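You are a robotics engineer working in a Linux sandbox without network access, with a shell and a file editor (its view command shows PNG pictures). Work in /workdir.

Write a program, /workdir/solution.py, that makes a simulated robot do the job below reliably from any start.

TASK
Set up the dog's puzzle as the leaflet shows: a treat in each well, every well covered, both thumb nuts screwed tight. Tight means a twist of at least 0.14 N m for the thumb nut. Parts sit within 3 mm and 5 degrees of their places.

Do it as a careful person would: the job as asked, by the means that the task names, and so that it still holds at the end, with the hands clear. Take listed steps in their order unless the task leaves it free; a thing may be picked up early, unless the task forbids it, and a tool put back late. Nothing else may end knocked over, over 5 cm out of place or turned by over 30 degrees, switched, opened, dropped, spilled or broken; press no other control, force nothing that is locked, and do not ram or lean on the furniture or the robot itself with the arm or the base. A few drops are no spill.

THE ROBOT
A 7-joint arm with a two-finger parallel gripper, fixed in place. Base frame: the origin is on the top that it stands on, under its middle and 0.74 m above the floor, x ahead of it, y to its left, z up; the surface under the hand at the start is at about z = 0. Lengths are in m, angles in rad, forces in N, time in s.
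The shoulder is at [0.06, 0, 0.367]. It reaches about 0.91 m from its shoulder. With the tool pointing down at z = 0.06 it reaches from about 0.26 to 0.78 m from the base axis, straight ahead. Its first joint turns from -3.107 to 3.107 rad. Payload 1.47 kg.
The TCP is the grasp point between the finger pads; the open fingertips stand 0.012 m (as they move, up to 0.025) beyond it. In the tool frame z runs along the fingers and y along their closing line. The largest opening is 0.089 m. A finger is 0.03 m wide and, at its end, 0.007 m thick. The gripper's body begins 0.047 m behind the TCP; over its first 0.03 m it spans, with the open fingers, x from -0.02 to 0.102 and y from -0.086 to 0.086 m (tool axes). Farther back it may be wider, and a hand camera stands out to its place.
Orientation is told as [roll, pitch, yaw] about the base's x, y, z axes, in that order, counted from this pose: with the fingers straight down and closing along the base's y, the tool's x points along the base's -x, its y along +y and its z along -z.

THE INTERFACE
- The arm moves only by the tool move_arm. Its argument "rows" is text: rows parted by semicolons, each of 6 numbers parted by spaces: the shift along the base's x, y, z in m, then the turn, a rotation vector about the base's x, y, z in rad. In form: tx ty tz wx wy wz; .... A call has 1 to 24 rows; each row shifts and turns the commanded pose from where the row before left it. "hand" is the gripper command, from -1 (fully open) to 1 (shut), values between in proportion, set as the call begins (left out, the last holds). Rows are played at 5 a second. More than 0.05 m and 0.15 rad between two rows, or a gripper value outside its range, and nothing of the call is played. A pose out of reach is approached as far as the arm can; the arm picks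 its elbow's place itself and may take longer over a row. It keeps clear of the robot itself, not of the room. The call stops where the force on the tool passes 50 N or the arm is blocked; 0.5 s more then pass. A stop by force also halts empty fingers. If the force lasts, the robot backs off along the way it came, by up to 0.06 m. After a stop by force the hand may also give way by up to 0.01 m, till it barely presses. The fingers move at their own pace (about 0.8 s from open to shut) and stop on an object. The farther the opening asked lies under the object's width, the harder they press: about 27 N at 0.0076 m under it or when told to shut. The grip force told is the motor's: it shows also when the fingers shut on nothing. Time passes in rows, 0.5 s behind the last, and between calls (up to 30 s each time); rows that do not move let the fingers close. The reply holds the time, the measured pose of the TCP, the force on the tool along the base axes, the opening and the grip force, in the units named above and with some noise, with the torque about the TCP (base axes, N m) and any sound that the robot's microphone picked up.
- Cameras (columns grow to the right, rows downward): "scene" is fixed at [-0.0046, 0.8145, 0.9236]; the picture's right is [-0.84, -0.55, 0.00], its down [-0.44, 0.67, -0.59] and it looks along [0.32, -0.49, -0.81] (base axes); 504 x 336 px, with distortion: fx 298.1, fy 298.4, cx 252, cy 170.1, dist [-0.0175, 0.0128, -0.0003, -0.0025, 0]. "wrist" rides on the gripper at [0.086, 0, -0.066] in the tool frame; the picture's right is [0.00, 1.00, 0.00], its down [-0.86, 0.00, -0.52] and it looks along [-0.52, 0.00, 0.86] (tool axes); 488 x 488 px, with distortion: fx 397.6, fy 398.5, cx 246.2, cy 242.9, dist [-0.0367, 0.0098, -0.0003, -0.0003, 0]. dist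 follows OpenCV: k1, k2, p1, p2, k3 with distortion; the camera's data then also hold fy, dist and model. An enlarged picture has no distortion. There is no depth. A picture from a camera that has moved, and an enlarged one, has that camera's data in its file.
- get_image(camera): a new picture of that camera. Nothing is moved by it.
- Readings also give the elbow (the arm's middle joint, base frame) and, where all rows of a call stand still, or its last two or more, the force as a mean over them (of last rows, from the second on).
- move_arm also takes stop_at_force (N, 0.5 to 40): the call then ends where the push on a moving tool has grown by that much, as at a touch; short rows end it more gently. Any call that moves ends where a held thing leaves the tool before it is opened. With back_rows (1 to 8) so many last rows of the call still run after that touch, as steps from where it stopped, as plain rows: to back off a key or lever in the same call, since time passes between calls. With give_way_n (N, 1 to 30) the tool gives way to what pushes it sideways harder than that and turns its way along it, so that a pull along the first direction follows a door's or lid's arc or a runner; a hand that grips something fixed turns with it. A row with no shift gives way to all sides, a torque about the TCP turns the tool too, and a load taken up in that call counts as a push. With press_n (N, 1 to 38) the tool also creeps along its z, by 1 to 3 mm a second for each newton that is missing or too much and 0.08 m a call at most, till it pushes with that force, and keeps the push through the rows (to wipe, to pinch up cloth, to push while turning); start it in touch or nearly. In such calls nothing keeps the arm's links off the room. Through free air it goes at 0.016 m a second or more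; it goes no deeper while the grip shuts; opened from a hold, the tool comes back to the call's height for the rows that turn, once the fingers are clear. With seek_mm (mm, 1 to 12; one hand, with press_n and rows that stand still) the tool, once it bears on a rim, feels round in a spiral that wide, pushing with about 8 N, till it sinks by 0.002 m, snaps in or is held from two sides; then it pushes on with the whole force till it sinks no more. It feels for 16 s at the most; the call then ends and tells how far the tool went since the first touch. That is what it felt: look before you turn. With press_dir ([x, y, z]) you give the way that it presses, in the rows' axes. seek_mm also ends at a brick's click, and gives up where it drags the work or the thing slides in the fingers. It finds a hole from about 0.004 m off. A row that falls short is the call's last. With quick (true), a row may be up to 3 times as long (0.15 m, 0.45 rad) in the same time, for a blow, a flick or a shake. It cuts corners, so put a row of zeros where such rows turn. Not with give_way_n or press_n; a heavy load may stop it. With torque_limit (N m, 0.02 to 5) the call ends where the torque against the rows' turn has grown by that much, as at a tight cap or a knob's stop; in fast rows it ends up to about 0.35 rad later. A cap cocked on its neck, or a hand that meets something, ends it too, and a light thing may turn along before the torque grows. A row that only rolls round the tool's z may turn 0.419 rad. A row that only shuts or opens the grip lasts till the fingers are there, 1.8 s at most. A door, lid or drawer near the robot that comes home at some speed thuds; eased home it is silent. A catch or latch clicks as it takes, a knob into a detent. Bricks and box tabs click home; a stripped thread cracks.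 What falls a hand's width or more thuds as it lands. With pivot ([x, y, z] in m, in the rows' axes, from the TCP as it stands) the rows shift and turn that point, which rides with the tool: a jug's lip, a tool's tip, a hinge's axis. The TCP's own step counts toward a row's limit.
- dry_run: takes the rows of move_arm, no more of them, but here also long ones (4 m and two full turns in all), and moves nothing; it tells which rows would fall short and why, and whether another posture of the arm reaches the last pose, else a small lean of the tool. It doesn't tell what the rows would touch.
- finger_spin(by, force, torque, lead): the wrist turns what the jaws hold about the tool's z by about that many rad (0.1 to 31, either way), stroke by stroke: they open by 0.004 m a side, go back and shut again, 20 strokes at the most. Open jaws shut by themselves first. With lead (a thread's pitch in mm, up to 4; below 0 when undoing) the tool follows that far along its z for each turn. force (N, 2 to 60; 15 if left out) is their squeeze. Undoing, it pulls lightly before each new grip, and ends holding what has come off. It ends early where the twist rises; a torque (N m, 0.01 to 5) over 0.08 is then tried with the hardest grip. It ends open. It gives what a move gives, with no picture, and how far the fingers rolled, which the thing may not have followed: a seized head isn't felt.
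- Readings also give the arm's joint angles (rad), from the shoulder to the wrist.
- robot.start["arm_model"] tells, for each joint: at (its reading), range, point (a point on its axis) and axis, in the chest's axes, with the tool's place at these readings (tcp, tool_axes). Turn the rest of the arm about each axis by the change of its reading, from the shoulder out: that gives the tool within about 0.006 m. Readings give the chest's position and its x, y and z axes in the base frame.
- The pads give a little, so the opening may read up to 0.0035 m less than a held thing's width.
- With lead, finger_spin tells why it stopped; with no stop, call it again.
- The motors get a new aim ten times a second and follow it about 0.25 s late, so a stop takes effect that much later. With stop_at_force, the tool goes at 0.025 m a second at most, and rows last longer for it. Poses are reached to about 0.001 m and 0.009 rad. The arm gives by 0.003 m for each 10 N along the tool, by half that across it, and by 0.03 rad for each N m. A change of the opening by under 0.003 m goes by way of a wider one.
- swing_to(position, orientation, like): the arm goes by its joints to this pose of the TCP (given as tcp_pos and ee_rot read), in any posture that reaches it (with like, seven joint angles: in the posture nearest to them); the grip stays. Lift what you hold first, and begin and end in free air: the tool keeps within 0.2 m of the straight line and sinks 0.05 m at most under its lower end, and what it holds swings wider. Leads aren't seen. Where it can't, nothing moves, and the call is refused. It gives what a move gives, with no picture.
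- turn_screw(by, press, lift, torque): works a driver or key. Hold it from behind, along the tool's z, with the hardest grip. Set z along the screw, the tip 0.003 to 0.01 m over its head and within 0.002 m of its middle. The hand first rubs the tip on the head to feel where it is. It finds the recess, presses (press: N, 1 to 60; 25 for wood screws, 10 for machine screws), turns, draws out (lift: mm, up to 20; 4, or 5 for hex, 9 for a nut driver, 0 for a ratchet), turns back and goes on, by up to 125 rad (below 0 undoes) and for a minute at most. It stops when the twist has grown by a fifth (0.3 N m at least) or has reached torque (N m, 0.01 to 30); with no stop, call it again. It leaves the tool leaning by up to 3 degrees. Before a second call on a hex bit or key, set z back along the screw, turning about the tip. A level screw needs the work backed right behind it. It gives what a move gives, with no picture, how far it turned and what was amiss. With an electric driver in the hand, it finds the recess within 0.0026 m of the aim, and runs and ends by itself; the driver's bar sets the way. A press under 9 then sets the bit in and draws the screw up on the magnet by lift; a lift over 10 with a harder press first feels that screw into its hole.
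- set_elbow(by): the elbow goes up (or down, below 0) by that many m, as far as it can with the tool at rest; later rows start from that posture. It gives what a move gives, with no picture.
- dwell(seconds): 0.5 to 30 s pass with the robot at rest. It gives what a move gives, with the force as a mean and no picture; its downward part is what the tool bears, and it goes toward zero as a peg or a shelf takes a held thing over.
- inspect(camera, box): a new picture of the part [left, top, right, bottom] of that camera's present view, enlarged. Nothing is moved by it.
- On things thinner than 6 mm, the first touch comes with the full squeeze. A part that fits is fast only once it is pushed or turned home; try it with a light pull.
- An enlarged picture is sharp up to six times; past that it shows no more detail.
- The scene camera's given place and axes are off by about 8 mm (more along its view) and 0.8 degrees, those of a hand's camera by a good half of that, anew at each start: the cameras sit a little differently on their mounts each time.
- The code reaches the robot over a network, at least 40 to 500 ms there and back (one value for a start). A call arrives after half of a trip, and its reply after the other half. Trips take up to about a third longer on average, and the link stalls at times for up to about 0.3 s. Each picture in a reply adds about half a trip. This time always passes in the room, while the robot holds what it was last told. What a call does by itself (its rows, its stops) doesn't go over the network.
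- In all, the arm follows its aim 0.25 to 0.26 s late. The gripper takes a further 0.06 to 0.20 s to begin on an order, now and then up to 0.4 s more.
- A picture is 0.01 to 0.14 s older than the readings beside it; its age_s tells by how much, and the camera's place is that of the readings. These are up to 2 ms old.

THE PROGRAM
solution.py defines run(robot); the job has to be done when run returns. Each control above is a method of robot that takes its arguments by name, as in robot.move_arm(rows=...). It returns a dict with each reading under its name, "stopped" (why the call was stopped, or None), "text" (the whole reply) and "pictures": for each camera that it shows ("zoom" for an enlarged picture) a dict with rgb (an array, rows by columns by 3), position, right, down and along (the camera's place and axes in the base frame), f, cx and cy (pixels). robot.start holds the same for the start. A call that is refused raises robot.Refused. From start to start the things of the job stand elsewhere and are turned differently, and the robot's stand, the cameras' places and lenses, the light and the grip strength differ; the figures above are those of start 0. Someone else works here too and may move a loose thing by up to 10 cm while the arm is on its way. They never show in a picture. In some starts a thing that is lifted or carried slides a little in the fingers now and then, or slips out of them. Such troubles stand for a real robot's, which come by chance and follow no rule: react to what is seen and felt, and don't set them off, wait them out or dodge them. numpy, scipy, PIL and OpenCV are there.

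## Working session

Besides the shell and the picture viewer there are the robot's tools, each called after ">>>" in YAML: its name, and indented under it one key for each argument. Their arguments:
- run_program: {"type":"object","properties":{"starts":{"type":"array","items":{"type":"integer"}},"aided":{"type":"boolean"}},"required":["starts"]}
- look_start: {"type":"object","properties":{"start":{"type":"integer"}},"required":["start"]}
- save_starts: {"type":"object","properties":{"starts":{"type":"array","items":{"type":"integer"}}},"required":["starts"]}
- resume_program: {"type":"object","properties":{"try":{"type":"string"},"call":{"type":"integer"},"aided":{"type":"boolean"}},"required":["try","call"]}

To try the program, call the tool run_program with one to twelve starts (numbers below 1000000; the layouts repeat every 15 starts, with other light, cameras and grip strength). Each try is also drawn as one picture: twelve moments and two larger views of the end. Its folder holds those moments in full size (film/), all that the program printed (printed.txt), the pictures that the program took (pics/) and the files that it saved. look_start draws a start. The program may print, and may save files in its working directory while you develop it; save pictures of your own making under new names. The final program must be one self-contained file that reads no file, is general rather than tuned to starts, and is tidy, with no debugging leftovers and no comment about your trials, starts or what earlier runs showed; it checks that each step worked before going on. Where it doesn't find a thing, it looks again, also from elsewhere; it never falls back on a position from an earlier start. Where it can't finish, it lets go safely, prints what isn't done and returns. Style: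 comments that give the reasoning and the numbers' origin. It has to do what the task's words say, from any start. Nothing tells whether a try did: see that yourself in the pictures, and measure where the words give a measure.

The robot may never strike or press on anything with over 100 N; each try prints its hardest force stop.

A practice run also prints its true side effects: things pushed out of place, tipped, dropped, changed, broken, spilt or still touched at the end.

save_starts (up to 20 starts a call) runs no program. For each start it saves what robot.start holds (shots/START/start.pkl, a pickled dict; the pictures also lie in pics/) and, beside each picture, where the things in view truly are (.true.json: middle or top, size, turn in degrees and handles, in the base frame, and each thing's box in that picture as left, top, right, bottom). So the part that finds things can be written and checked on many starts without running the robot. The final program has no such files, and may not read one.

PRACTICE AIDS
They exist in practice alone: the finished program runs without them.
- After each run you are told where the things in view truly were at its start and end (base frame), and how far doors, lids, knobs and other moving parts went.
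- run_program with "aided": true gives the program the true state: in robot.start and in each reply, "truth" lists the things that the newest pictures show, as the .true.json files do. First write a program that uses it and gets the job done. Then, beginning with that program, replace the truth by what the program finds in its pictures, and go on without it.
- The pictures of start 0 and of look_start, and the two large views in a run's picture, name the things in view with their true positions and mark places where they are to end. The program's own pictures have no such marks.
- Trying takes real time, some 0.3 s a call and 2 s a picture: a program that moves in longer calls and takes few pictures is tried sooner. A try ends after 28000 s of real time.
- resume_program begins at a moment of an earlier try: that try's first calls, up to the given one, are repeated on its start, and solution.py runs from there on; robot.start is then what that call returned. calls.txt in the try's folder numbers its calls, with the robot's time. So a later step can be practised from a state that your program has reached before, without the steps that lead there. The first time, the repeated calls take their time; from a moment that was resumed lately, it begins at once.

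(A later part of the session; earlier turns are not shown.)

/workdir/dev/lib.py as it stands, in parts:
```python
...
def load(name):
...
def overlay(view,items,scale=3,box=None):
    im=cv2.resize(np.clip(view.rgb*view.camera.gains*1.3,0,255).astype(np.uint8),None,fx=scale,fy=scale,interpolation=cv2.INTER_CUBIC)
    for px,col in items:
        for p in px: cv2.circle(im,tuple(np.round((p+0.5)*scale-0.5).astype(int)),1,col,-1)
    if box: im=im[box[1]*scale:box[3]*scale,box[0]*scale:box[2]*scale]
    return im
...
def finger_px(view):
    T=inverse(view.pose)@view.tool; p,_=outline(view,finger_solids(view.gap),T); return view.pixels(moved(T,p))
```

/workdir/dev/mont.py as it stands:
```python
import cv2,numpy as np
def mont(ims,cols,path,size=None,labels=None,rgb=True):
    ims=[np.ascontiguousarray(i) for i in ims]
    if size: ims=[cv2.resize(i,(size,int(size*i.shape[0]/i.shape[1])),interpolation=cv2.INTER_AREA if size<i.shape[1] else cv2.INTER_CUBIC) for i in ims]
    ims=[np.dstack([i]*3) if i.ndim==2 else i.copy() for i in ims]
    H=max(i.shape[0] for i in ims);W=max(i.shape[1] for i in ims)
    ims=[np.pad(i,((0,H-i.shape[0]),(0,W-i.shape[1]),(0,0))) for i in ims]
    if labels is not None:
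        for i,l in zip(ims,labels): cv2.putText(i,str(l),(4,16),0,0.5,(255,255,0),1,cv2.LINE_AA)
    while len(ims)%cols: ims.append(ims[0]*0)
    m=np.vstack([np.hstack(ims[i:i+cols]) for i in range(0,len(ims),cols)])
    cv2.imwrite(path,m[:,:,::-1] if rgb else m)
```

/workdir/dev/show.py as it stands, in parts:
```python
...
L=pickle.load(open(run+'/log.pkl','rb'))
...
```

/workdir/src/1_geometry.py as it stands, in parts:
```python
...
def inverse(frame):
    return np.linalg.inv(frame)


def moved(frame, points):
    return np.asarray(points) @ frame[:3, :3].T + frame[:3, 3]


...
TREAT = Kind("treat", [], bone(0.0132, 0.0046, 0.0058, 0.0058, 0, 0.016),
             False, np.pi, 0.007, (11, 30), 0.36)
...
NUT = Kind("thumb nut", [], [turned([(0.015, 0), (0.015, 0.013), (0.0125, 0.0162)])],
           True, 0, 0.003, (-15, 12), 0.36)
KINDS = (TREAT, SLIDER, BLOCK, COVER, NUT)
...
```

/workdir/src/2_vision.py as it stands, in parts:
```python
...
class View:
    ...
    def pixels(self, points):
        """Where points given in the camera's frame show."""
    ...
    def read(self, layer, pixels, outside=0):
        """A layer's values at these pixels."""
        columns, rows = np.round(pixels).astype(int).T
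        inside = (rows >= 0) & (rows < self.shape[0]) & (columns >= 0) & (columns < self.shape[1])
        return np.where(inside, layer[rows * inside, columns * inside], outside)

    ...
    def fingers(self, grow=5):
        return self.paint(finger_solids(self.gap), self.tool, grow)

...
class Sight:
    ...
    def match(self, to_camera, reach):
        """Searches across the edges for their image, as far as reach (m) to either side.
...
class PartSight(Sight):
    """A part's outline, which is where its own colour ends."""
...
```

```bash
cd /workdir && cat src/5_job.py
```

```text
# -------------------------------------------------------------------------------------- job
def grip_pose(kind, yaw, tip, lean=0.0):
    """The tool's pose in a part's frame, with the fingers' lowest corners at the height tip."""
    tool = tool_pose((0, 0, 0), yaw, lean)
    reach = tip_reach(kind.width(tool[:3, 1]))
    corner = moved(tool, (-np.sign(lean) * FINGER_HALF, 0, reach))
    # Leaning pads cover more of the handle when it lies nearer to their lowest corner.
    anchor = moved(tool, (-1.2 * FINGER_HALF * np.clip(lean, -0.5, 0.5), 0, reach))
    tool[:3, 3] = -anchor[0], -anchor[1], tip - corner[2]
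    return tool


def lowest_tip(tool, gap):
    return moved(tool, np.vstack(finger_solids(gap)))[:, 2].min()


def handle_width(kind, grip):
    return kind.width(grip[:3, 1])


def stand_off(tool):
    """Where the hand waits before a grip, with the fingertips well over the handle."""
    return raised(backed(tool, 0.03), 0.015)


def usable(tool):
    return within_reach(tool) and abs(swivel_of(tool)) < MOST_SWIVEL


def cramped(tool):
    """The arm meets its own column once the back of the hand is within 0.2 m of its axis."""
    return radius_of(backed(tool, 0.247)[:3, 3]) < 0.225


def variants(kind, target):
    """The poses in which a part is equally right at its place."""
    step = kind.symmetry or np.pi / 6
    return [target @ pose(yaw=turn) for turn in np.arange(0, 2 * np.pi - 0.01, step)]


def way_in(slot):
    """The pose, in the board's frame, at which the hand lets go of a slot's part."""
    if slot.kind is TREAT:  # the fingers do not fit into a well, so they stop just over its rim
        return raised(slot.pose, DECK + 0.0015 - TREAT.tip - WELL_FLOOR)
    if slot.kind is SLIDER:  # it only goes in where the channel has no lips
        return pose((0, CHANNEL_Y, DECK))
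    return slot.pose


def in_place(slot):
    """Whether a part lies at its slot, with a third of the task's 3 mm and 5 degrees to spare."""
    if slot.kind is TREAT:
        return True
    if slot.kind is NUT:
        return slot.lying[2, 3] < STUD_SHOULDER + 0.003
    turn = wrap(yaw_of(slot.lying) - yaw_of(slot.pose), slot.kind.symmetry)
    return apart(slot.lying, slot.pose) < 0.002 and abs(turn) < np.radians(3.3)


def cluttered(view, thing, tool, gap):
    """The share of the ground under the fingertips that is not bare table, such as the tray."""
    across = (-gap / 2 - 0.009, -gap / 2, gap / 2, gap / 2 + 0.009)
    tips = moved(tool, cuboid(np.linspace(-0.017, 0.017, 5), across, [tip_reach(gap)]))
    bare = view.table | view.paint(thing.kind.solids, thing.pose, 3)
    return 1 - view.read(bare, view.project(tips * (1, 1, 0)), True).mean()


FINGER_ROOM = 0.016  # the fingers open by this much more than the handle is wide
NUT_GAP = 0.030 + FINGER_ROOM
TIGHT = 0.2  # N m: the task's 0.14, and twice the noise of the torque's reading


class Job:
    def __init__(self, robot):
        self.robot = robot
        self.arm = Arm(robot)
        self.scene = Scene(robot, self.arm)

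    # Choosing grips

    def room(self, tool, hand, obstacles):
        """The room round the hand at a grip and on its way there; below zero if unusable."""
        if not (usable(tool) and usable(stand_off(tool))):
            return -1.0
        return min(obstacles.clearance(tool, hand), obstacles.clearance(stand_off(tool), hand))

    def placings(self, kind, grip, slot):
        """The costs and poses, in the board's frame, of the ways to fit a part held by this grip."""
        scene = self.scene
        obstacles = scene.obstacles()
        hand = hand_points(handle_width(kind, grip) + FINGER_ROOM)
        choices = []
        for target in variants(kind, way_in(slot)):
            tool = scene.board @ target @ grip
            room = self.room(tool, hand, obstacles)
            if room > 0:
                choices.append((swivel_of(tool) ** 2 + 100 * max(0, 0.01 - room), target))
        return sorted(choices, key=lambda choice: choice[0])

    def grips(self, thing, slot, view):
        """The grips for a part, best first, each with whether it can be fitted in that grip.

        A part too far off or too near the stand for an upright grip is taken at a lean, to be
        set down at a better place.
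        """
        kind, obstacles = thing.kind, self.scene.obstacles(thing)
        quarter = np.arange(4) * np.pi / 2
        around = np.arange(24) * np.pi / 12

        def ranked(choices):
            ranks = []
            for cost, grip in choices:
                tool, gap = thing.pose @ grip, handle_width(kind, grip) + FINGER_ROOM
                room = self.room(tool, hand_points(gap), obstacles)
                if room > 0 and not cramped(tool):
                    cost += 0.3 * swivel_of(tool) ** 2 + 200 * max(0, 0.01 - room)
                    ranks.append((cost + 4 * cluttered(view, thing, tool, gap), grip))
            return sorted(ranks, key=lambda rank: rank[0])

        yaws = around if kind.round else quarter[::2]
        if kind is COVER:
            yaws = np.pi + np.linspace(-1.2, 1.2, 9)  # so that the camera sees its eye in the hand
        ranks = []
        for cost, grip in ranked([(0, grip_pose(kind, yaw, kind.tip)) for yaw in yaws]):
            ranks += [(cost + 0.3 * more, grip) for more, _ in self.placings(kind, grip, slot)[:1]]
        for _, grip in sorted(ranks, key=lambda rank: rank[0])[:3]:
            yield grip, True
        for lean in (0, 0.15, 0.3, 0.45, 0.6, 0.75, 0.9):
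            choices = [(0, grip_pose(kind, yaw, max(kind.handle_foot + 0.003, kind.tip - lean / 100), side * lean))
                       for yaw in (around if kind.round else quarter) for side in {np.sign(lean), -np.sign(lean)}]
            for _, grip in ranked(choices)[:3]:
                yield grip, False

    # Taking and setting down

    def pick(self, thing, slot, view):
        """Takes a part up; tells whether the grip is one to fit it in."""
        arm, scene, kind = self.arm, self.scene, thing.kind
        obstacles = scene.obstacles()
        for grip, final in self.grips(thing, slot, view):
            tool, gap = thing.pose @ grip, handle_width(kind, grip) + FINGER_ROOM
            if arm.travel(stand_off(tool), obstacles, scene.hand(gap), [tool], gap):
                break
        else:
            raise Setback(f"the {kind.name} cannot be reached")
        note("grip", kind.name, grip, final)
        if not scene.measure(thing, [view, scene.picture()], last=True):
            raise Setback(f"the {kind.name} has been moved")
        tool = thing.pose @ grip
        if kind is TREAT and cluttered(view, thing, tool, gap) > 0.1:
            tool = raised(tool, max(0, TRAY_RIM + 0.0015 - lowest_tip(tool, gap)))
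        arm.line(stand_off(tool))
        if arm.touch(tool, step=0.003):
            # The tray's rim may stop a finger a little early, which leaves grip enough.
            short = np.linalg.norm(arm.aim[:3, 3] - tool[:3, 3])
            arm.line(backed(arm.aim, 0.002))
            if short > 0.004:
                arm.line(stand_off(tool))
                raise Setback(f"the fingers met something over the {kind.name}")
        arm.grip(0)
        note("closed", arm.gap, handle_width(kind, grip), arm.reply["grasp_force"], arm.reply["wrist_force"])
        # The pads give by up to 3.5 mm.
        if not -0.006 < arm.gap - handle_width(kind, grip) < 0.003:
            self.let_go(gap)
            raise Setback(f"the fingers missed the {kind.name}")
        scene.loose.remove(thing)
        scene.held = Thing(kind, inverse(arm.tool) @ thing.pose)
        scene.held.pose[1, 3] = 0.0  # the closing fingers centre it
        scene.taken = scene.held.pose
        self.carry(arm.line(stand_off(tool), 0.012))
        return final

    def carry(self, stopped):
        if stopped or self.dropped():
            raise Setback(stopped or "the part has slipped out of the fingers")

    def dropped(self):
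        return self.scene.held is not None and self.arm.gap < 0.006  # no handle is that thin

    def let_go(self, gap=None):
        """Opens the fingers and draws the hand back."""
        arm = self.arm
        arm.grip(min(FULL_GAP, arm.gap + FINGER_ROOM) if gap is None else gap)
        self.scene.held = None
        arm.line(stand_off(arm.aim), 0.012)

    def free_places(self):
        """Bare places on the table that the upright hand reaches with ease, the roomiest first."""
        scene = self.scene
        places = np.array([around_shoulder(bearing, radius, 0) for radius in np.arange(0.3, 0.63, 0.02)
                           for bearing in np.arange(-1.8, 1.8, 0.02 / radius)])
        obstacles = scene.obstacles()
        choices = []
        for place in places:
            for radius in (0.10, 0.08, 0.06, 0.045):
                ring = np.vstack([disc(share * radius, 0, *place[:2], 12) for share in (0.3, 0.65, 1)])
                if (np.any([view.read(view.table, view.project(ring)) for view in scene.overview], axis=0).all()
                        and obstacles.distance(ring + (0, 0, 0.02)) > 0.01):
                    choices.append((apart(pose(place), scene.board) - 6 * radius, radius, place))
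                    break
        return [(radius, place) for _, radius, place in sorted(choices, key=lambda choice: choice[0])]

    def set_down(self):
        """Puts the held part on a bare place, from where it can be taken afresh."""
        arm, scene = self.arm, self.scene
        held, obstacles = scene.held, scene.obstacles()
        middle = (held.kind.corners.min(axis=0) + held.kind.corners.max(axis=0)) / 2 * (1, 1, 0)
        extent = np.linalg.norm((held.kind.corners - middle)[:, :2], axis=1).max()
        opened = hand_points(arm.gap + FINGER_ROOM)
        for radius, place in self.free_places():
            if radius < extent + 0.015:
                continue
            targets = [pose(place, yaw) @ pose(-middle) for yaw in np.arange(12) * np.pi / 6]
            if held.kind is COVER:  # with its eye away from the robot, as it will be taken
                targets = [target for target in targets if np.cos(yaw_of(target) - bearing_of(place)) > -0.3]
            target = min(targets, key=lambda target: abs(swivel_of(target @ inverse(held.pose))))
            tool = target @ inverse(held.pose)
            if (self.room(tool, opened, obstacles) > 0.002
                    and arm.travel(raised(tool, 0.05), obstacles, scene.hand(), [tool])):
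                break
        else:
            raise Setback("there is no bare place to set a part down")
        scene.measure_held(scene.picture())
        tool = target @ inverse(held.pose)
        self.carry(arm.line(raised(tool, 0.025)))
        arm.touch(raised(tool, -0.004), step=0.002)
        thing = Thing(held.kind, target)
        scene.loose.append(thing)
        self.let_go()
        return thing

    def fetch(self, slot):
        """Ends with a part for this slot in the hand, in a grip to fit it in."""
        scene = self.scene
        scene.search(slot.kind)
        things = [thing for thing in scene.loose if thing.kind is slot.kind]
        if not things:
            raise Stuck(f"no {slot.kind.name} was found")
        thing = min(things, key=lambda thing: thing.tries // 2 + apart(thing.pose, scene.board) - thing.match)
        for _ in range(3):
            thing, view = scene.examine(thing)
            if self.pick(thing, slot, view):
                return
            thing = self.set_down()
        raise Setback(f"no grip was found to fit the {slot.kind.name} in")

    # Fitting

    def bring(self, slot, height, targets=None):
        """Brings the held part to that height over its way in; gives its pose and the tool's at the bottom."""
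        arm, scene = self.arm, self.scene
        for _ in range(3):
            grip = inverse(scene.held.pose)
            for target in targets or [target for _, target in self.placings(slot.kind, grip, slot)]:
                tool = scene.board @ target @ grip
                # The way there passes over the knobs, which stand 0.031 m over the deck.
                if arm.travel(raised(tool, height + 0.03), scene.obstacles(), scene.hand(), [tool]):
                    break
            else:
                raise Setback(f"the place of the {slot.name} cannot be reached")
            for _ in range(2):  # once from above, and again from close by
                self.carry(None)
                view = scene.picture()
                if not scene.measure_held(view):
                    raise Setback(f"the {slot.kind.name} is not in the hand as it was taken")
                if not scene.track_board(view):
                    break
                tool = scene.board @ target @ inverse(scene.held.pose)
                if tilt_of(tool @ DOWN) > (0.04 if slot.kind is NUT else 0.25):
                    raise Setback(f"the {slot.kind.name} has turned in the fingers")
                if arm.touch(raised(tool, height), step=0.005):
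                    self.carry(arm.line(raised(tool, height + 0.03)))
                    raise Setback(f"the {slot.kind.name} met something over the board")
            else:
                return target, tool
            scene.follow_board()
        raise Setback("the board is not where it was")

    def lower(self, tool):
        """Lowers the held part till it bears; gives how far it then is over where it should be."""
        self.arm.touch(raised(tool, -0.003))
        note("lowered", self.arm.tool[:3, 3] - tool[:3, 3], self.arm.reply["wrist_force"], self.arm.reply["stopped"])
        self.carry(None)
        return self.arm.tool[2, 3] - tool[2, 3]

    def put_treat(self, slot):
        target, tool = self.bring(slot, 0.02)
        if self.arm.touch(tool, step=0.002) and self.arm.aim[2, 3] > tool[2, 3] + 0.003:
            self.carry(self.arm.line(raised(tool, 0.04)))
            raise Setback("the treat met the rim of its well")
        self.carry(None)
        slot.lying = raised(target, WELL_FLOOR - target[2, 3])
        self.let_go(self.arm.gap + 0.008)

    def put_lid(self, slot):
        """Lays a slider or the block into the channel, or a cover's eye over its stud."""
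        height = (STUD_TOP if slot.kind is COVER else RAIL) - DECK + 0.003
        target, tool = self.bring(slot, height)
        # There is about a millimetre of play. Where it bears on a rim, try as far to each side.
        for aside in ((0, 0), (0, 1), (0, -1), (1, 0), (-1, 0), (1, 1), (-1, -1), (1, -1), (-1, 1)):
            trial = pose(self.scene.board[:3, :2] @ aside * 0.001) @ tool
            if any(aside):
                self.carry(self.arm.follow([raised(self.arm.aim, 0.002), raised(trial, height)]))
            if self.lower(trial) < 0.0035:
                slot.lying = target
                self.let_go()
                return
        self.carry(self.arm.line(raised(tool, height + 0.03)))
        raise Setback(f"the {slot.name} does not go into its place")

    def push(self, slot):
        """Pushes a lid to its slot with one open finger, which leaves it free to follow its guide."""
        arm, scene, kind = self.arm, self.scene, slot.kind
        way = slot.pose[:3, 3] - slot.lying[:3, 3]
        along = slot.pose[:3, 1 if kind is COVER else 0]  # a cover swings, the others slide
        way = along * (way @ along)
        obstacles, choices = scene.obstacles(), []
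        for side, skew in itertools.product((-1, 1), (0, -0.25, 0.25, -0.5, 0.5)):
            grip = grip_pose(kind, (0 if kind is COVER else np.pi / 2) + (side < 0) * np.pi + skew, kind.tip)
            gap = handle_width(kind, grip) + FINGER_ROOM
            start = scene.board @ slot.lying @ grip
            slack = FINGER_ROOM / 2 / np.cos(skew)
            end = pose(scene.board[:3, :3] @ (way + slack * along * np.sign(way @ along))) @ start
            hand = hand_points(gap)
            if self.room(start, hand, obstacles) > 0 and self.room(end, hand, scene.fixtures()) > 0:
                choices.append((swivel_of(start) ** 2 + 8 * abs(skew), start, end, gap))
        for _, start, end, gap in sorted(choices, key=lambda choice: choice[0]):
            if arm.travel(stand_off(start), obstacles, scene.hand(gap), [start, end], gap):
                break
        else:
            raise Setback(f"the {slot.name} cannot be reached")
        if not arm.touch(start, step=0.004):
            arm.touch(end, 4.0, 0.003)
            left = inverse(scene.board)[:3, :3] @ (end[:3, 3] - arm.tool[:3, 3])
            note("pushed", way, left, arm.reply["wrist_force"], arm.reply["stopped"])
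            if left @ way < way @ way:
                slot.lying = pose(way - along * (left @ along)) @ slot.lying
            arm.line(pose((start[:3, 3] - end[:3, 3]) / apart(start, end) * 0.004) @ arm.aim)
        arm.line(stand_off(arm.aim), 0.012)

    def stroke(self, slot):
        """The widest clear stroke round a stud: the tool's first pose in the board's frame, and the turn."""
        scene = self.scene
        polar = to_polar(scene.board @ slot.pose @ grip_pose(NUT, 0, NUT.tip))
        obstacles, hand = scene.obstacles(slot), hand_points(NUT_GAP)
        runs = [[]]
        for swivel in np.arange(2.5, -2.51, -0.1):  # clockwise from above, as a nut is screwed on
            tool = from_polar([*polar[:3], swivel, 0, 0])
            if obstacles.clearance(tool, hand) > 0.002:
                runs[-1].append(tool)
            else:
                runs.append([])
        run = max(runs, key=len)
        if len(run) < 6:
            raise Setback(f"there is no room to turn the {slot.name}")
        # Up to half a turn, finger_spin makes one stroke from where the hand is.
        run = run[max(0, len(run) - 29) // 2:][:29]
        return inverse(scene.board) @ run[0], 0.1 * (len(run) - 1)

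    def put_nut(self, slot):
        """Sets a nut on its stud and gives it its first stroke without letting go."""
        start, turn = self.stroke(slot)
        target = pose(slot.pose[:3, 3], yaw_of(start @ self.scene.held.pose))
        _, tool = self.bring(slot, STUD_TOP - STUD_SHOULDER + 0.003, [target])
        if abs(self.scene.held.pose[0, 3]) > 0.0015:
            raise Setback("the thumb nut is off the axis that the hand turns about")
        slot.lying = raised(slot.pose, self.lower(tool))
        self.scene.held = None
        self.screw(slot, True)

    def screw(self, slot, holding=False):
        """Turns a nut on its stud, stroke by stroke, till its twist has risen."""
        arm, scene = self.arm, self.scene
        start, turn = self.stroke(slot)
        height = slot.lying[2, 3] - STUD_SHOULDER
        if not holding:
            tool = raised(scene.board @ start, height)
            if not arm.travel(stand_off(tool), scene.obstacles(slot), scene.hand(NUT_GAP), [tool], NUT_GAP):
                raise Setback(f"the {slot.name} cannot be reached")
            if arm.touch(tool, step=0.004):
                arm.line(stand_off(tool))
                raise Setback(f"the fingers met something over the {slot.name}")
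        # The thread is good for six turns; eight are allowed.
        for _ in range(int(16 * np.pi / turn)):
            reply = arm.take(self.robot.finger_spin(by=turn, force=15, torque=TIGHT, lead=1000 * PITCH))
            height = max(0, height - PITCH * reply["fingers rolled"] / (2 * np.pi))
            slot.lying = raised(slot.pose, height)
            note("spin", reply["fingers rolled"], reply["strokes"], arm.gap, height, inverse(scene.board @ slot.pose)[:3] @ arm.tool[:, 3], reply["stopped"])
            if reply["stopped"] or arm.gap < NUT_GAP - 0.01:
                break
            arm.follow(polar_path([arm.polar, to_polar(raised(scene.board @ start, height))]))
        slot.tight = "rose to the torque" in (reply["stopped"] or "")
        self.let_go(NUT_GAP)

    def check(self, slot):
        """Looks at a part that has been put on the board, and sets it right if need be."""
        scene = self.scene
        sides = [0.0, 1.3, -1.3]
        for _ in range(8):
            view = scene.picture()
            if not scene.track_board(view):
                scene.follow_board()
            elif scene.measure_fitted(slot, view):
                if in_place(slot) and (slot.kind is not NUT or slot.tight):
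                    slot.done = True
                    return
                (self.screw if slot.kind is NUT else self.push)(slot)
                continue
            if not sides:
                slot.lying = None
                raise Setback(f"the {slot.name} is not where it was put")
            scene.look_at(moved(scene.board, slot.lying[:3, 3]), 0.2, sides.pop(0), 0.45)
        raise Setback(f"the {slot.name} does not come to its place")

    # The whole job

    def fill(self, slot):
        if slot.lying is None:
            self.fetch(slot)
            {TREAT: self.put_treat, NUT: self.put_nut}.get(slot.kind, self.put_lid)(slot)
        self.check(slot)

    def review(self):
        """A last look over the board, which also takes the hand clear of it."""
        scene = self.scene
        view = scene.look_at(moved(scene.board, (0, 0, DECK)), 0.3, 0.0, 0.45)
        if not scene.track_board(view):
            scene.follow_board()
            raise Setback("the board is not where it was")
        for slot in scene.slots:
            if slot.kind is not TREAT and not (scene.measure_fitted(slot, view) and in_place(slot)):
                slot.done = False

    def recover(self):
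        """Frees the hand after a setback, and looks for a part that has slipped out of it."""
        arm, scene = self.arm, self.scene
        if self.dropped():
            lost, scene.held = scene.held, None
            arm.grip(0.04)
            scene.search(lost.kind, (arm.tool @ lost.pose)[:3, 3])
        elif scene.held:
            self.set_down()

    def persist(self, step, *arguments):
        for _ in range(8):
            try:
                self.recover()
                return step(*arguments)
            except (Setback, self.robot.Refused) as setback:
                note("setback", str(setback))
                reason = setback
        raise Stuck(reason)

    def do(self):
        slots = self.scene.slots
        self.scene.explore()
        for _ in range(3):
            for slot in slots:
                if not slot.done:
                    self.persist(self.fill, slot)
            self.persist(self.review)
            if all(slot.done for slot in slots):
                return
        raise Stuck("the last look found parts out of place")


def run(robot):
    job = Job(robot)
    try:
        job.do()
        print("The puzzle is set up.")
    except Stuck as reason:
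        print(f"Stopped: {reason}. Not done:", ", ".join(slot.name for slot in job.scene.slots if not slot.done))
```

```bash
cd /workdir && cat mk.sh dev/hooks.py dev/show.py dev/lib.py dev/post.py dev/sub.py dev/v_held.py dev/t_held.py
```

```text
#!/bin/bash
cd /workdir
if [ "$1" = dev ]; then cat src/*.py $2 dev/hooks.py > solution.py; else cat src/*.py | grep -v '^ *note(' > solution.py; fi
python3 -m py_compile solution.py

# ---- dev hooks
import pickle as _pk, time as _tm, traceback as _tb
_LOG=[]
_real_run=run
class _Spy:
    def __init__(s,rb): s._rb=rb; s.start=rb.start; s.Refused=rb.Refused; s.last=rb.start
    def __getattr__(s,n):
        f=getattr(s._rb,n)
        def g(**k):
            r=f(**k)
            import sys
            st=[]; fr=sys._getframe(1)
            while fr and len(st)<5: st.append(fr.f_code.co_name); fr=fr.f_back
            if 'tcp_pos' in r: s.last=r
            _LOG.append(dict(n=len(_LOG)+1,call=n,args=k,stack=st,reply=r,gap=s.last['finger_gap']))
            return r
        return g
def run(robot):
    np.set_printoptions(precision=1,suppress=True,linewidth=160)
    try: _real_run(_Spy(robot))
    except Exception: print(_tb.format_exc()[-900:])
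    finally: _pk.dump(dict(start=robot.start,log=_LOG,notes=_NOTES),open('log.pkl','wb'))
_NOTES=[]
def _plain(a):
    if isinstance(a,(list,tuple)): return [_plain(x) for x in a]
    if isinstance(a,Fit): return dict(share=round(float(a.share),2),misfit=round(float(a.misfit),2),values=a.values.copy())
    if isinstance(a,np.ndarray): return a.copy()
    if isinstance(a,(Thing,Slot,Kind,Exception)): return str(getattr(a,'name',None) or getattr(getattr(a,'kind',None),'name',None) or a)
    return a
def note(*a):
    _NOTES.append([len(_LOG)]+_plain(a))
    if a[0] in ('setback',): print(len(_LOG),*_plain(a))
_t0=_tm.time()
"""show.py RUN [from to] [-p] : notes of a run; -p montage of pictures"""
import sys,pickle,glob
sys.path.insert(0,'dev')
from mont import mont
exec(open('src/1_geometry.py').read()); exec(open('src/2_vision.py').read())
np.set_printoptions(precision=1,suppress=True,linewidth=200)
args=[a for a in sys.argv[1:] if not a.startswith('-')]; opts=[a for a in sys.argv[1:] if a.startswith('-')]
run=sorted(glob.glob(f'runs/{args[0]}*'),key=len)[0]
L=pickle.load(open(run+'/log.pkl','rb'))
a,b=(int(args[1]),int(args[2])) if len(args)>2 else (0,9999)
only=[o[3:].split(',') for o in opts if o.startswith('-k=')]
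def fmt(x,held=False):
    if isinstance(x,np.ndarray) and x.shape==(4,4):
        r=np.degrees(Rotation.from_matrix((DOWN@x if held else x)[:3,:3]).as_euler('xyz'))
        return f'{1000*x[:3,3]}{r}'
    if isinstance(x,np.ndarray): return str(1000*x)
    if isinstance(x,dict): return f"s{x['share']}/m{x['misfit']}"+(f" d{1000*x['values']}" if '-v' in opts else '')
    if isinstance(x,list): return '['+' '.join(fmt(y) for y in x)+']'
    if isinstance(x,float): return f'{x:.4g}'
    return str(x)[:70]
if '-q' not in opts:
  for n in L['notes']:
    if a<=n[0]<=b and (not only or n[1] in only[0]): print(n[0],*[fmt(x,n[1]=='held') for x in n[1:]])
if '-c' in opts:
    for e in L['log']:
        if a<=e['n']<=b:
            r=e['reply']; k={k:(v if k!='rows' else v.count(';')+1) for k,v in e['args'].items()}
            print(e['n'],e['call'],e['stack'][1:4],k,1000*np.array(r['tcp_pos']) if 'tcp_pos' in r else r['text'][:60],r.get('wrist_force',''),r.get('finger_gap',''),(r.get('stopped') or '')[:80])
if '-p' in opts:
    P=[(e['n'],list(e['reply']['pictures'].values())[0]['rgb']) for e in L['log'] if e['call'] in('get_image','inspect') and a<=e['n']<=b]
    cols=4 if len(P)>6 else min(3,len(P))
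    mont([p[1] for p in P],cols,'my/show.png',size=380 if cols==4 else 488,labels=[p[0] for p in P])
import sys,pickle,glob
sys.path.insert(0,'dev')
from mont import mont
def note(*a): pass
for f in sorted(glob.glob('src/*.py')): exec(open(f).read())
np.set_printoptions(precision=1,suppress=True,linewidth=200)
def load(name):
    L=pickle.load(open(sorted(glob.glob(f'runs/{name}*'),key=len)[0]+'/log.pkl','rb'))
    cam=Camera(L['start']); V={}
    last=L['start']
    for e in L['log']:
        if 'tcp_pos' in e['reply']: last=e['reply']
        if e['call'] in('get_image','inspect'): V[e['n']]=View(list(e['reply']['pictures'].values())[0],cam,reading_pose(last),e['gap']); V[e['n']].truth=e['reply'].get('truth')
    cam.balance(list(V.values())[:5])
    for v in V.values(): v.develop()
    for n in L['notes']:
        if n[1]=='calibration': cam.mount=cam.mount@twist(n[2]['values'][:6])
    return L,cam,V
def overlay(view,items,scale=3,box=None):
    im=cv2.resize(np.clip(view.rgb*view.camera.gains*1.3,0,255).astype(np.uint8),None,fx=scale,fy=scale,interpolation=cv2.INTER_CUBIC)
    for px,col in items:
        for p in px: cv2.circle(im,tuple(np.round((p+0.5)*scale-0.5).astype(int)),1,col,-1)
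    if box: im=im[box[1]*scale:box[3]*scale,box[0]*scale:box[2]*scale]
    return im
def part_px(view,kind,frame):
    T=inverse(view.pose)@frame; p,_=outline(view,kind.solids,T); return view.pixels(moved(T,p))
def finger_px(view):
    T=inverse(view.pose)@view.tool; p,_=outline(view,finger_solids(view.gap),T); return view.pixels(moved(T,p))
exec(open('/workdir/dev/lib.py').read())
np.set_printoptions(precision=2,suppress=True,linewidth=200)
L=pickle.load(open(sorted(glob.glob(f'runs/{sys.argv[1]}*'),key=len)[0]+'/log.pkl','rb'))
a,b=(int(sys.argv[2]),int(sys.argv[3])) if len(sys.argv)>3 else (0,9999)
prev=None
for e in L['log']:
    r=e['reply']
    if 'joint angles' in r and a<=e['n']<=b:
        q=np.array(r['joint angles'])
        if prev is None or np.abs(q-prev).max()>0.25:
            print(e['n'],e['call'][:6],to_polar(reading_pose(r)),q,round(r['elbow'][2],3)); prev=q
def sub(p,*pairs):
    s=open(p).read()
    for a,b in zip(pairs[::2],pairs[1::2]):
        assert a in s,(p,a)
        s=s.replace(a,b)
    open(p,'w').write(s)
def between(p,a,b,new):
    s=open(p).read(); i=s.index(a); j=s.index(b,i+1) if b else len(s)
    open(p,'w').write(s[:i]+new+s[j:])
exec(open('/workdir/dev/t_held.py').read().split("if __name__")[0])
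ims=[];lab=[]
for arg in sys.argv[1:]:
    name,ns=arg.split(':'); ns=[int(x) for x in ns.split(',')]
    for n,v,kind,mid,t in cases(name):
        if n[0] in ns:
            P=n[5].copy(); 
            if t: P[:3,3]+=moved(inverse(v.tool),t['centre'])-moved(P,mid)
            s=PartSight(v,v.fingers(4),kind); T=inverse(v.camera.mount)@P
            pts,found,nor,clear=s.match(T,0.0025)
            c=v.pixels(moved(T,[mid]))[0].astype(int); h=75 if kind in(TREAT,NUT) else 150
            ims.append(overlay(v,[(v.pixels(moved(T,pts)),(0,255,0)),(found[clear],(255,0,255)),(finger_px(v),(0,160,255))],scale=3,box=(max(0,c[0]-h),max(0,c[1]-h),c[0]+h,c[1]+h))); lab.append(n[0])
mont(ims,3,'my/show.png',size=450,labels=lab)
"""held fits vs truth"""
exec(open('/workdir/dev/lib.py').read())
KN={k.name:k for k in KINDS}
TN={'treat':'bone treat','slider':'puzzle slider','bone block':'bone block','swing cover':'swing cover','thumb nut':'thumb nut'}
def cases(name):
    L,cam,V=load(name)
    for n in L['notes']:
        if n[1]=='held':
            v=V[n[0]]; kind=KN[n[2]]
            mid=(kind.corners.min(axis=0)+kind.corners.max(axis=0))/2
            T=[t for t in v.truth or [] if t['name']==TN[n[2]]]
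            c=moved(v.tool@n[3],mid)
            t=min(T,key=lambda t:np.linalg.norm(c-t['centre']),default=None)
            if t and np.linalg.norm(c-t['centre'])>0.03: t=None
            yield n,v,kind,mid,t
if __name__=='__main__':
  for name in sys.argv[1:]:
    print('==',name)
    for n,v,kind,mid,t in cases(name):
        if t:
            e=lambda P:1000*(moved(P,mid)-moved(inverse(v.tool),t['centre']))
            print(n[0],kind.name[:6],'prior',e(n[5]),'fit',e(n[3]),'tilt',t['tilt'],round(np.degrees(tilt_of(v.tool@n[5])),1),round(np.degrees(tilt_of(v.tool@n[3])),1),n[4]['share'])
        else: print(n[0],kind.name,'no truth')
```

```bash
cd /workdir && python3 dev/show.py 023_start21 60 130 -p -k=held,setback,grip,closed,track | head -40
```

```text
61 held treat [ 0.  -0.4 34.3][ -0.2   0.2 179.9] s0.67/m0.92 [ 0.3  0.  33.2][ -0.2   0.1 179.9]
61 track [ 539.5 -246.3    0.5][  0.   -0.  -53.8] s0.98/m0.33
63 held treat [ 0.1 -0.4 34.2][ -0.2   0.1 179.9] s0.79/m0.73 [ 0.3  0.  33.2][ -0.2   0.1 179.9]
63 track [ 539.5 -246.6    0.5][  0.   -0.  -53.7] s0.96/m0.41
68 track [ 539.6 -246.5    0.5][  0.   -0.  -53.9] s0.97/m0.34
74 grip treat [-0.  -0.  32.2][180.   0. 180.] True
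78 closed 0.0202 0.0208 28.3 [-0.1 -0.5 0]
82 setback the treat is not in the hand as it was taken
85 held treat [ 0.1 -0.4 32. ][ 0.1 -0.2 -0.2] s0.93/m0.47 [ 0.4  0.  32. ][ 0.1 -0.1 -0.3]
94 grip treat [-0.  -0.  32.2][180.   0. 180.] True
98 closed 0.0199 0.0208 27.7 [-0.5 -0.1 -0.5]
102 setback the treat is not in the hand as it was taken
105 held treat [-1.3 -0.4 32.2][ 0.   0.  -0.1] s0.92/m0.43 [-0.9  0.  32.3][-0.  -0.  -0.2]
114 grip treat [-0.  -0.  32.2][180.   0. 180.] True
118 closed 0.02 0.0208 27.5 [0.8 -0.5 0.7]
122 setback the treat is not in the hand as it was taken
125 held treat [-1.2 -0.4 32.6][-0.1 -0.3  0.1] s0.98/m0.44 [-0.8  0.  32.6][-0.1 -0.2  0. ]
```

View /workdir/my/show.png

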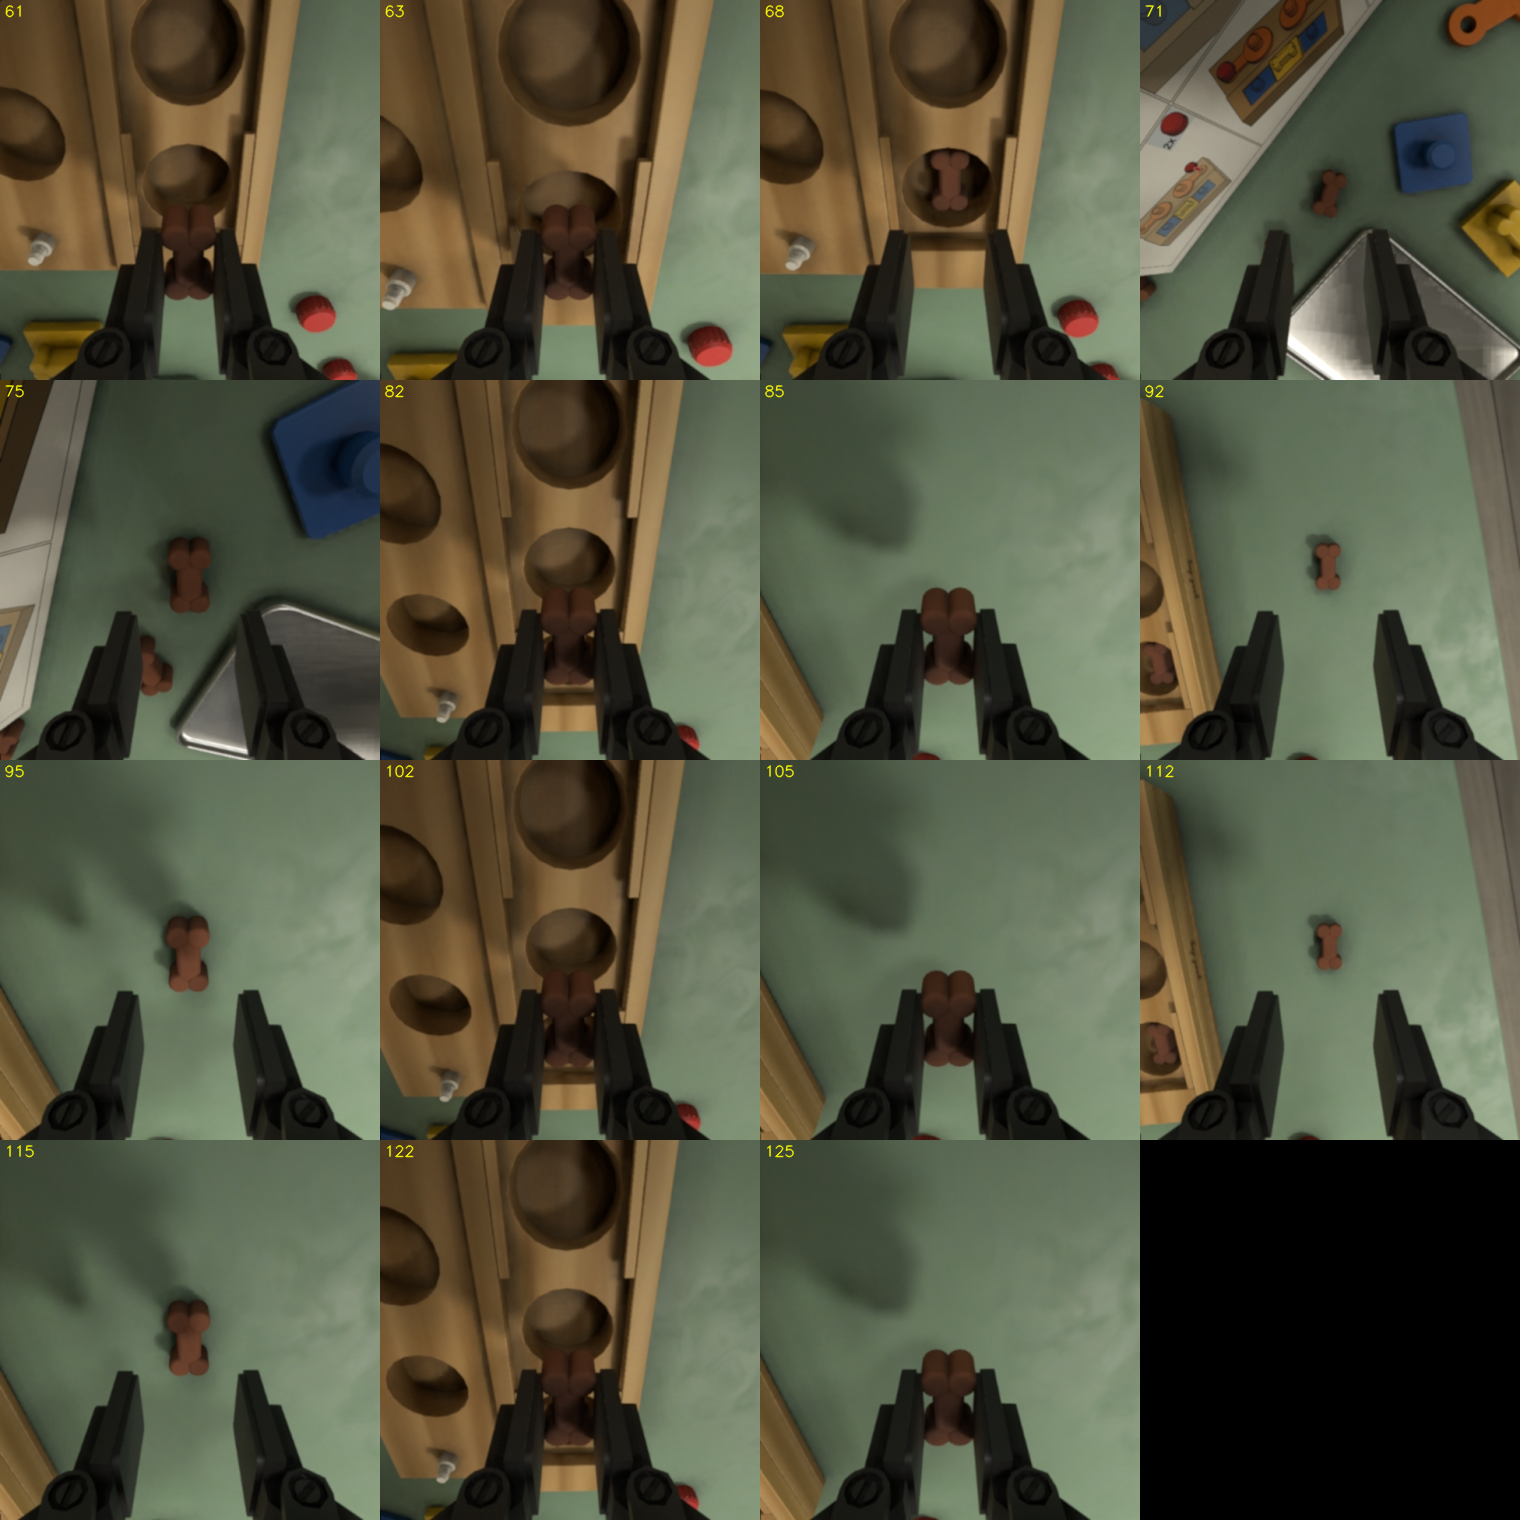

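```bash
cd /workdir && cat > dev/v_fail.py <<'EOF'
"""overlay of the 'taken' pose on failed held fits: RUN:n,n"""
exec(open('/workdir/dev/lib.py').read())
KN={k.name:k for k in KINDS}
ims=[];lab=[]
for arg in sys.argv[1:]:
    name,ns=arg.split(':'); L,cam,V=load(name)
    for n in map(int,ns.split(',')):
        nx=[x for x in L['notes'] if x[1]=='held' and x[0]>=n][0]
        v=V[n]; kind=KN[nx[2]]; P=nx[5]
        s=PartSight(v,v.fingers(4),kind); T=inverse(v.camera.mount)@P
        pts,found,nor,clear=s.match(T,0.0025)
        mid=(kind.corners.min(axis=0)+kind.corners.max(axis=0))/2
        c=v.pixels(moved(T,[mid]))[0].astype(int); h=80 if kind in(TREAT,NUT) else 190
        print(n,len(pts),clear.sum(),s.colour)
        ims.append(overlay(v,[(v.pixels(moved(T,pts)),(0,255,0)),(found[clear],(255,0,255)),(finger_px(v),(0,160,255))],scale=3,box=(max(0,c[0]-h),max(0,c[1]-h),c[0]+h,c[1]+h))); lab.append(n)
mont(ims,3,'my/show.png',size=480,labels=lab)
EOF
python3 dev/v_fail.py 023_start21:82,63 023_start23:74 023_start24:273; for r in 23 24; do python3 dev/show.py 023_start$r -k=setback | head -20; done
```

```text
82 53 27 [0.4 0.3 0.2]
63 56 51 [0.4 0.3 0.2]
74 54 33 [0.4 0.3 0.2]
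273 123 90 [0.5 0.3 0.1]
74 setback the treat is not in the hand as it was taken
139 setback the place of the treat in the back left well cannot be reached
164 setback the place of the treat in the back left well cannot be reached
190 setback the place of the treat in the back left well cannot be reached
216 setback the place of the treat in the back left well cannot be reached
242 setback the place of the treat in the back left well cannot be reached
268 setback the place of the treat in the back left well cannot be reached
294 setback the place of the treat in the back left well cannot be reached
320 setback the place of the treat in the back left well cannot be reached
273 setback the swing cover is not in the hand as it was taken
```

View /workdir/my/show.png

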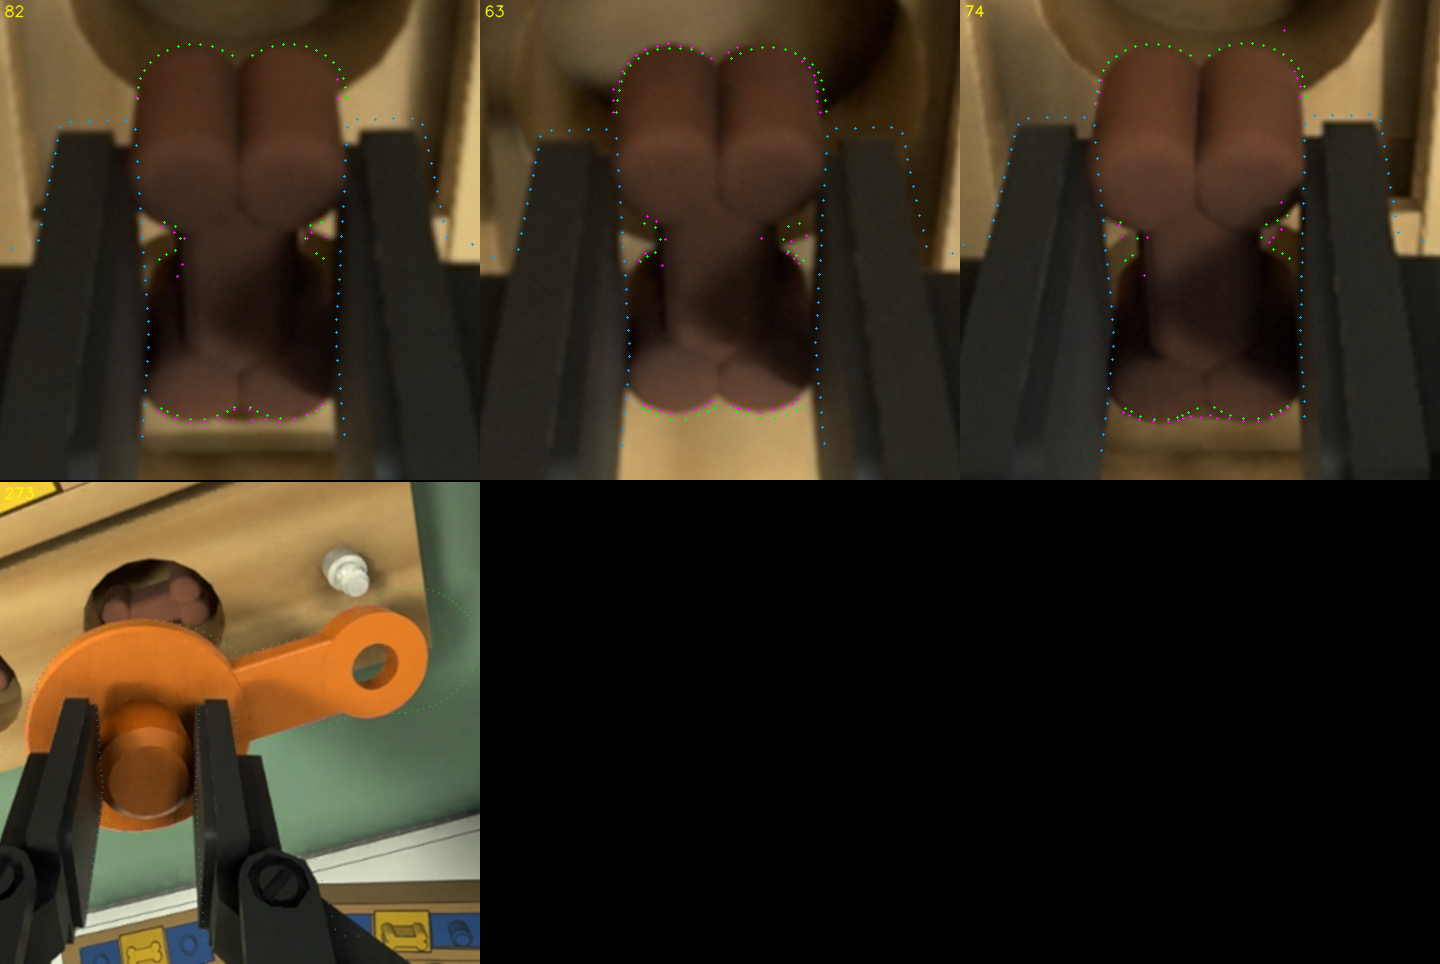

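```bash
cd /workdir && python3 dev/post.py 023_start23 90 200 | head -50; python3 dev/show.py 023_start23 110 165 -k=elbow,setback,grip,closed,held | head -30; python3 - <<'EOF'
import pickle,glob
L=pickle.load(open(glob.glob('/workdir/runs/023_start23*')[0]+'/log.pkl','rb'))
for e in L['log']:
    if 125<=e['n']<=165 and e['call']=='dry_run': print(e['n'],e['reply']['text'][:260].replace('\n',' '))
EOF
```

```text
91 move_a [-1.47  0.36  0.08 -0.1  -0.   -0.  ] [-0.77  0.33 -0.59  2.6   0.62  0.32 -0.35] 0.63
95 set_el [-1.47  0.36  0.08 -0.11 -0.   -0.  ] [-1.04  0.28 -0.35  2.62  0.37  0.27 -0.17] 0.633
97 move_a [-0.89  0.36  0.11 -0.69 -0.   -0.  ] [-0.58  0.13 -0.29  2.66  0.12  0.36  0.61] 0.65
107 move_a [ 0.03  0.32  0.17 -0.7   0.35 -0.  ] [-0.15 -0.31  0.22  2.95 -0.65  0.28  1.35] 0.665
111 move_a [ 0.    0.32  0.08 -1.38  0.    0.  ] [-0.25  0.18  0.21  2.76 -0.18  0.21  1.51] 0.644
118 move_a [-1.    0.41  0.11 -0.58  0.    0.  ] [-0.93  0.25 -0.07  2.47  0.03  0.41  0.56] 0.641
128 move_a [-1.44  0.25  0.17 -0.54  0.15 -0.  ] [-1.26 -0.58 -0.21  3.09 -0.38  0.52  0.85] 0.64
131 move_a [-1.38  0.23  0.08  0.32  0.    0.  ] [-0.78  0.   -0.59  3.07  0.04  0.07 -0.34] 0.661
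134 move_a [-1.38  0.23  0.03  0.32  0.    0.  ] [-1.62  0.36  0.47  2.93  0.94 -0.2  -1.05] 0.621
136 move_a [-1.38  0.23  0.08  0.32  0.    0.  ] [-2.13  0.42  1.01  2.7   2.09 -0.41 -2.24] 0.621
143 move_a [-1.12  0.56  0.08  0.07  0.01  0.  ] [-1.41  1.35  0.9   0.87  2.2  -1.24 -2.81] 0.4
151 move_a [-1.12  0.55  0.17  0.07  0.35  0.  ] [-1.58  0.74  0.73  1.62  2.38 -0.69 -2.63] 0.556
155 move_a [-1.12  0.56  0.08  0.07  0.    0.  ] [-1.32  1.33  0.65  0.78  2.45 -1.19 -2.92] 0.398
175 set_el [-1.12  0.56  0.08  0.07  0.    0.01] [-1.25  1.27  0.41  0.81  2.71 -1.12 -3.02] 0.41
177 move_a [-1.12  0.55  0.17  0.08  0.35 -0.  ] [-1.54  0.72  0.65  1.6   2.47 -0.67 -2.71] 0.559
181 move_a [-1.12  0.56  0.08  0.07  0.    0.  ] [-1.33  1.32  0.66  0.81  2.44 -1.18 -2.92] 0.399
111 grip treat [-0.  -0.  32.2][180.   0. 180.] True
115 closed 0.02 0.0208 27.8 [0.3 0 0.1]
119 held treat [-0.1 -0.1 32.3][ 0.  -0.2 -0.1] s0.49/m1.17 [ 0.  0. 32.][ 0.  -0.1 -0.1]
121 held treat [-0.   0.  32.2][-0.  -0.3  0.5] s0.64/m0.92 [ 0.  0. 32.][ 0.  -0.1 -0.1]
131 grip treat [-0.  -0.  32.2][180.   0. 180.] True
135 closed 0.0199 0.0208 27.6 [0.4 -0.1 0.2]
137 elbow [-2.1  0.4  1.   2.7  2.1 -0.4 -2.2] [-2.   0.4  0.8  2.7  2.3 -0.4 -2.4] [-0.  -0.5 -0. ] None
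139 setback the place of the treat in the back left well cannot be reached
144 held treat [-0.2 -0.1 33.1][ 0.  -0.4 -0.1] s1.0/m0.33 [ 0.   0.  32.8][ 0.  -0.2 -0.2]
149 elbow [-1.4  1.4  0.9  0.9  2.2 -1.2 -2.8] [-1.4  1.3  0.7  0.9  2.4 -1.2 -2.9] [-0.2 -0.3 -0.7] None
153 elbow [-1.6  0.7  0.7  1.6  2.4 -0.7 -2.6] [-1.5  0.7  0.6  1.6  2.5 -0.7 -2.7] [ 1.  -0.5  1.1] None
155 grip treat [-0.  -0.  32.2][180.   0. 180.] True
159 closed 0.0202 0.0208 27.8 [-0.2 0.3 0.3]
161 elbow [-1.3  1.3  0.7  0.8  2.4 -1.2 -2.9] [-1.3  1.3  0.7  0.8  2.4 -1.2 -2.9] [ 0.3 -1.  -1.5] None
164 setback the place of the treat in the back left well cannot be reached
127 every row is in reach
130 every row is in reach
138 would fall short: row 13, 14, 15, 16, 17, 18, 19, 20, 21, 22, 23, 24 (row 13: joint 7 at its end (1 is at the shoulder); short by 0.023 m and 0.227 rad; another posture of the arm reaches the last pose)
139 would fall short: row 13, 14, 15, 16, 17, 18, 19, 20, 21, 22, 23, 24 (row 13: joint 7 at its end (1 is at the shoulder); short by 0.023 m and 0.227 rad; another posture of the arm reaches the last pose)
140 would fall short: row 17, 21 (row 17: the arm is stretched; short by 0.005 m and 0.0 rad; another posture of the arm reaches the last pose)
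141 would fall short: row 20, 21 (row 20: the arm is stretched; short by 0.006 m and 0.0 rad; another posture of the arm reaches the last pose)
142 every row is in reach
150 every row is in reach
154 every row is in reach
162 would fall short: row 10, 11, 12, 13, 14, 15, 16, 17, 18, 19, 20, 21, 22, 23, 24 (row 10: joint 7 at its end (1 is at the shoulder); short by 0.014 m and 0.122 rad; another posture of the arm reaches the last pose)
163 would fall short: row 10, 11, 12, 13, 14, 15, 16, 17, 18, 19, 20, 21, 22, 23, 24 (row 10: joint 7 at its end (1 is at the shoulder); short by 0.014 m and 0.122 rad; another posture of the arm reaches the last pose)
164 would fall short: row 10, 11, 12, 13, 14, 15, 16, 17, 18, 19, 20, 21, 22, 23, 24 (row 10: joint 7 at its end (1 is at the shoulder); short by 0.014 m and 0.122 rad; another posture of the arm reaches the last pose)
165 would fall short: row 5, 6, 10 (row 5: the arm is stretched; short by 0.006 m and 0.0 rad; another posture of the arm reaches the last pose)
```

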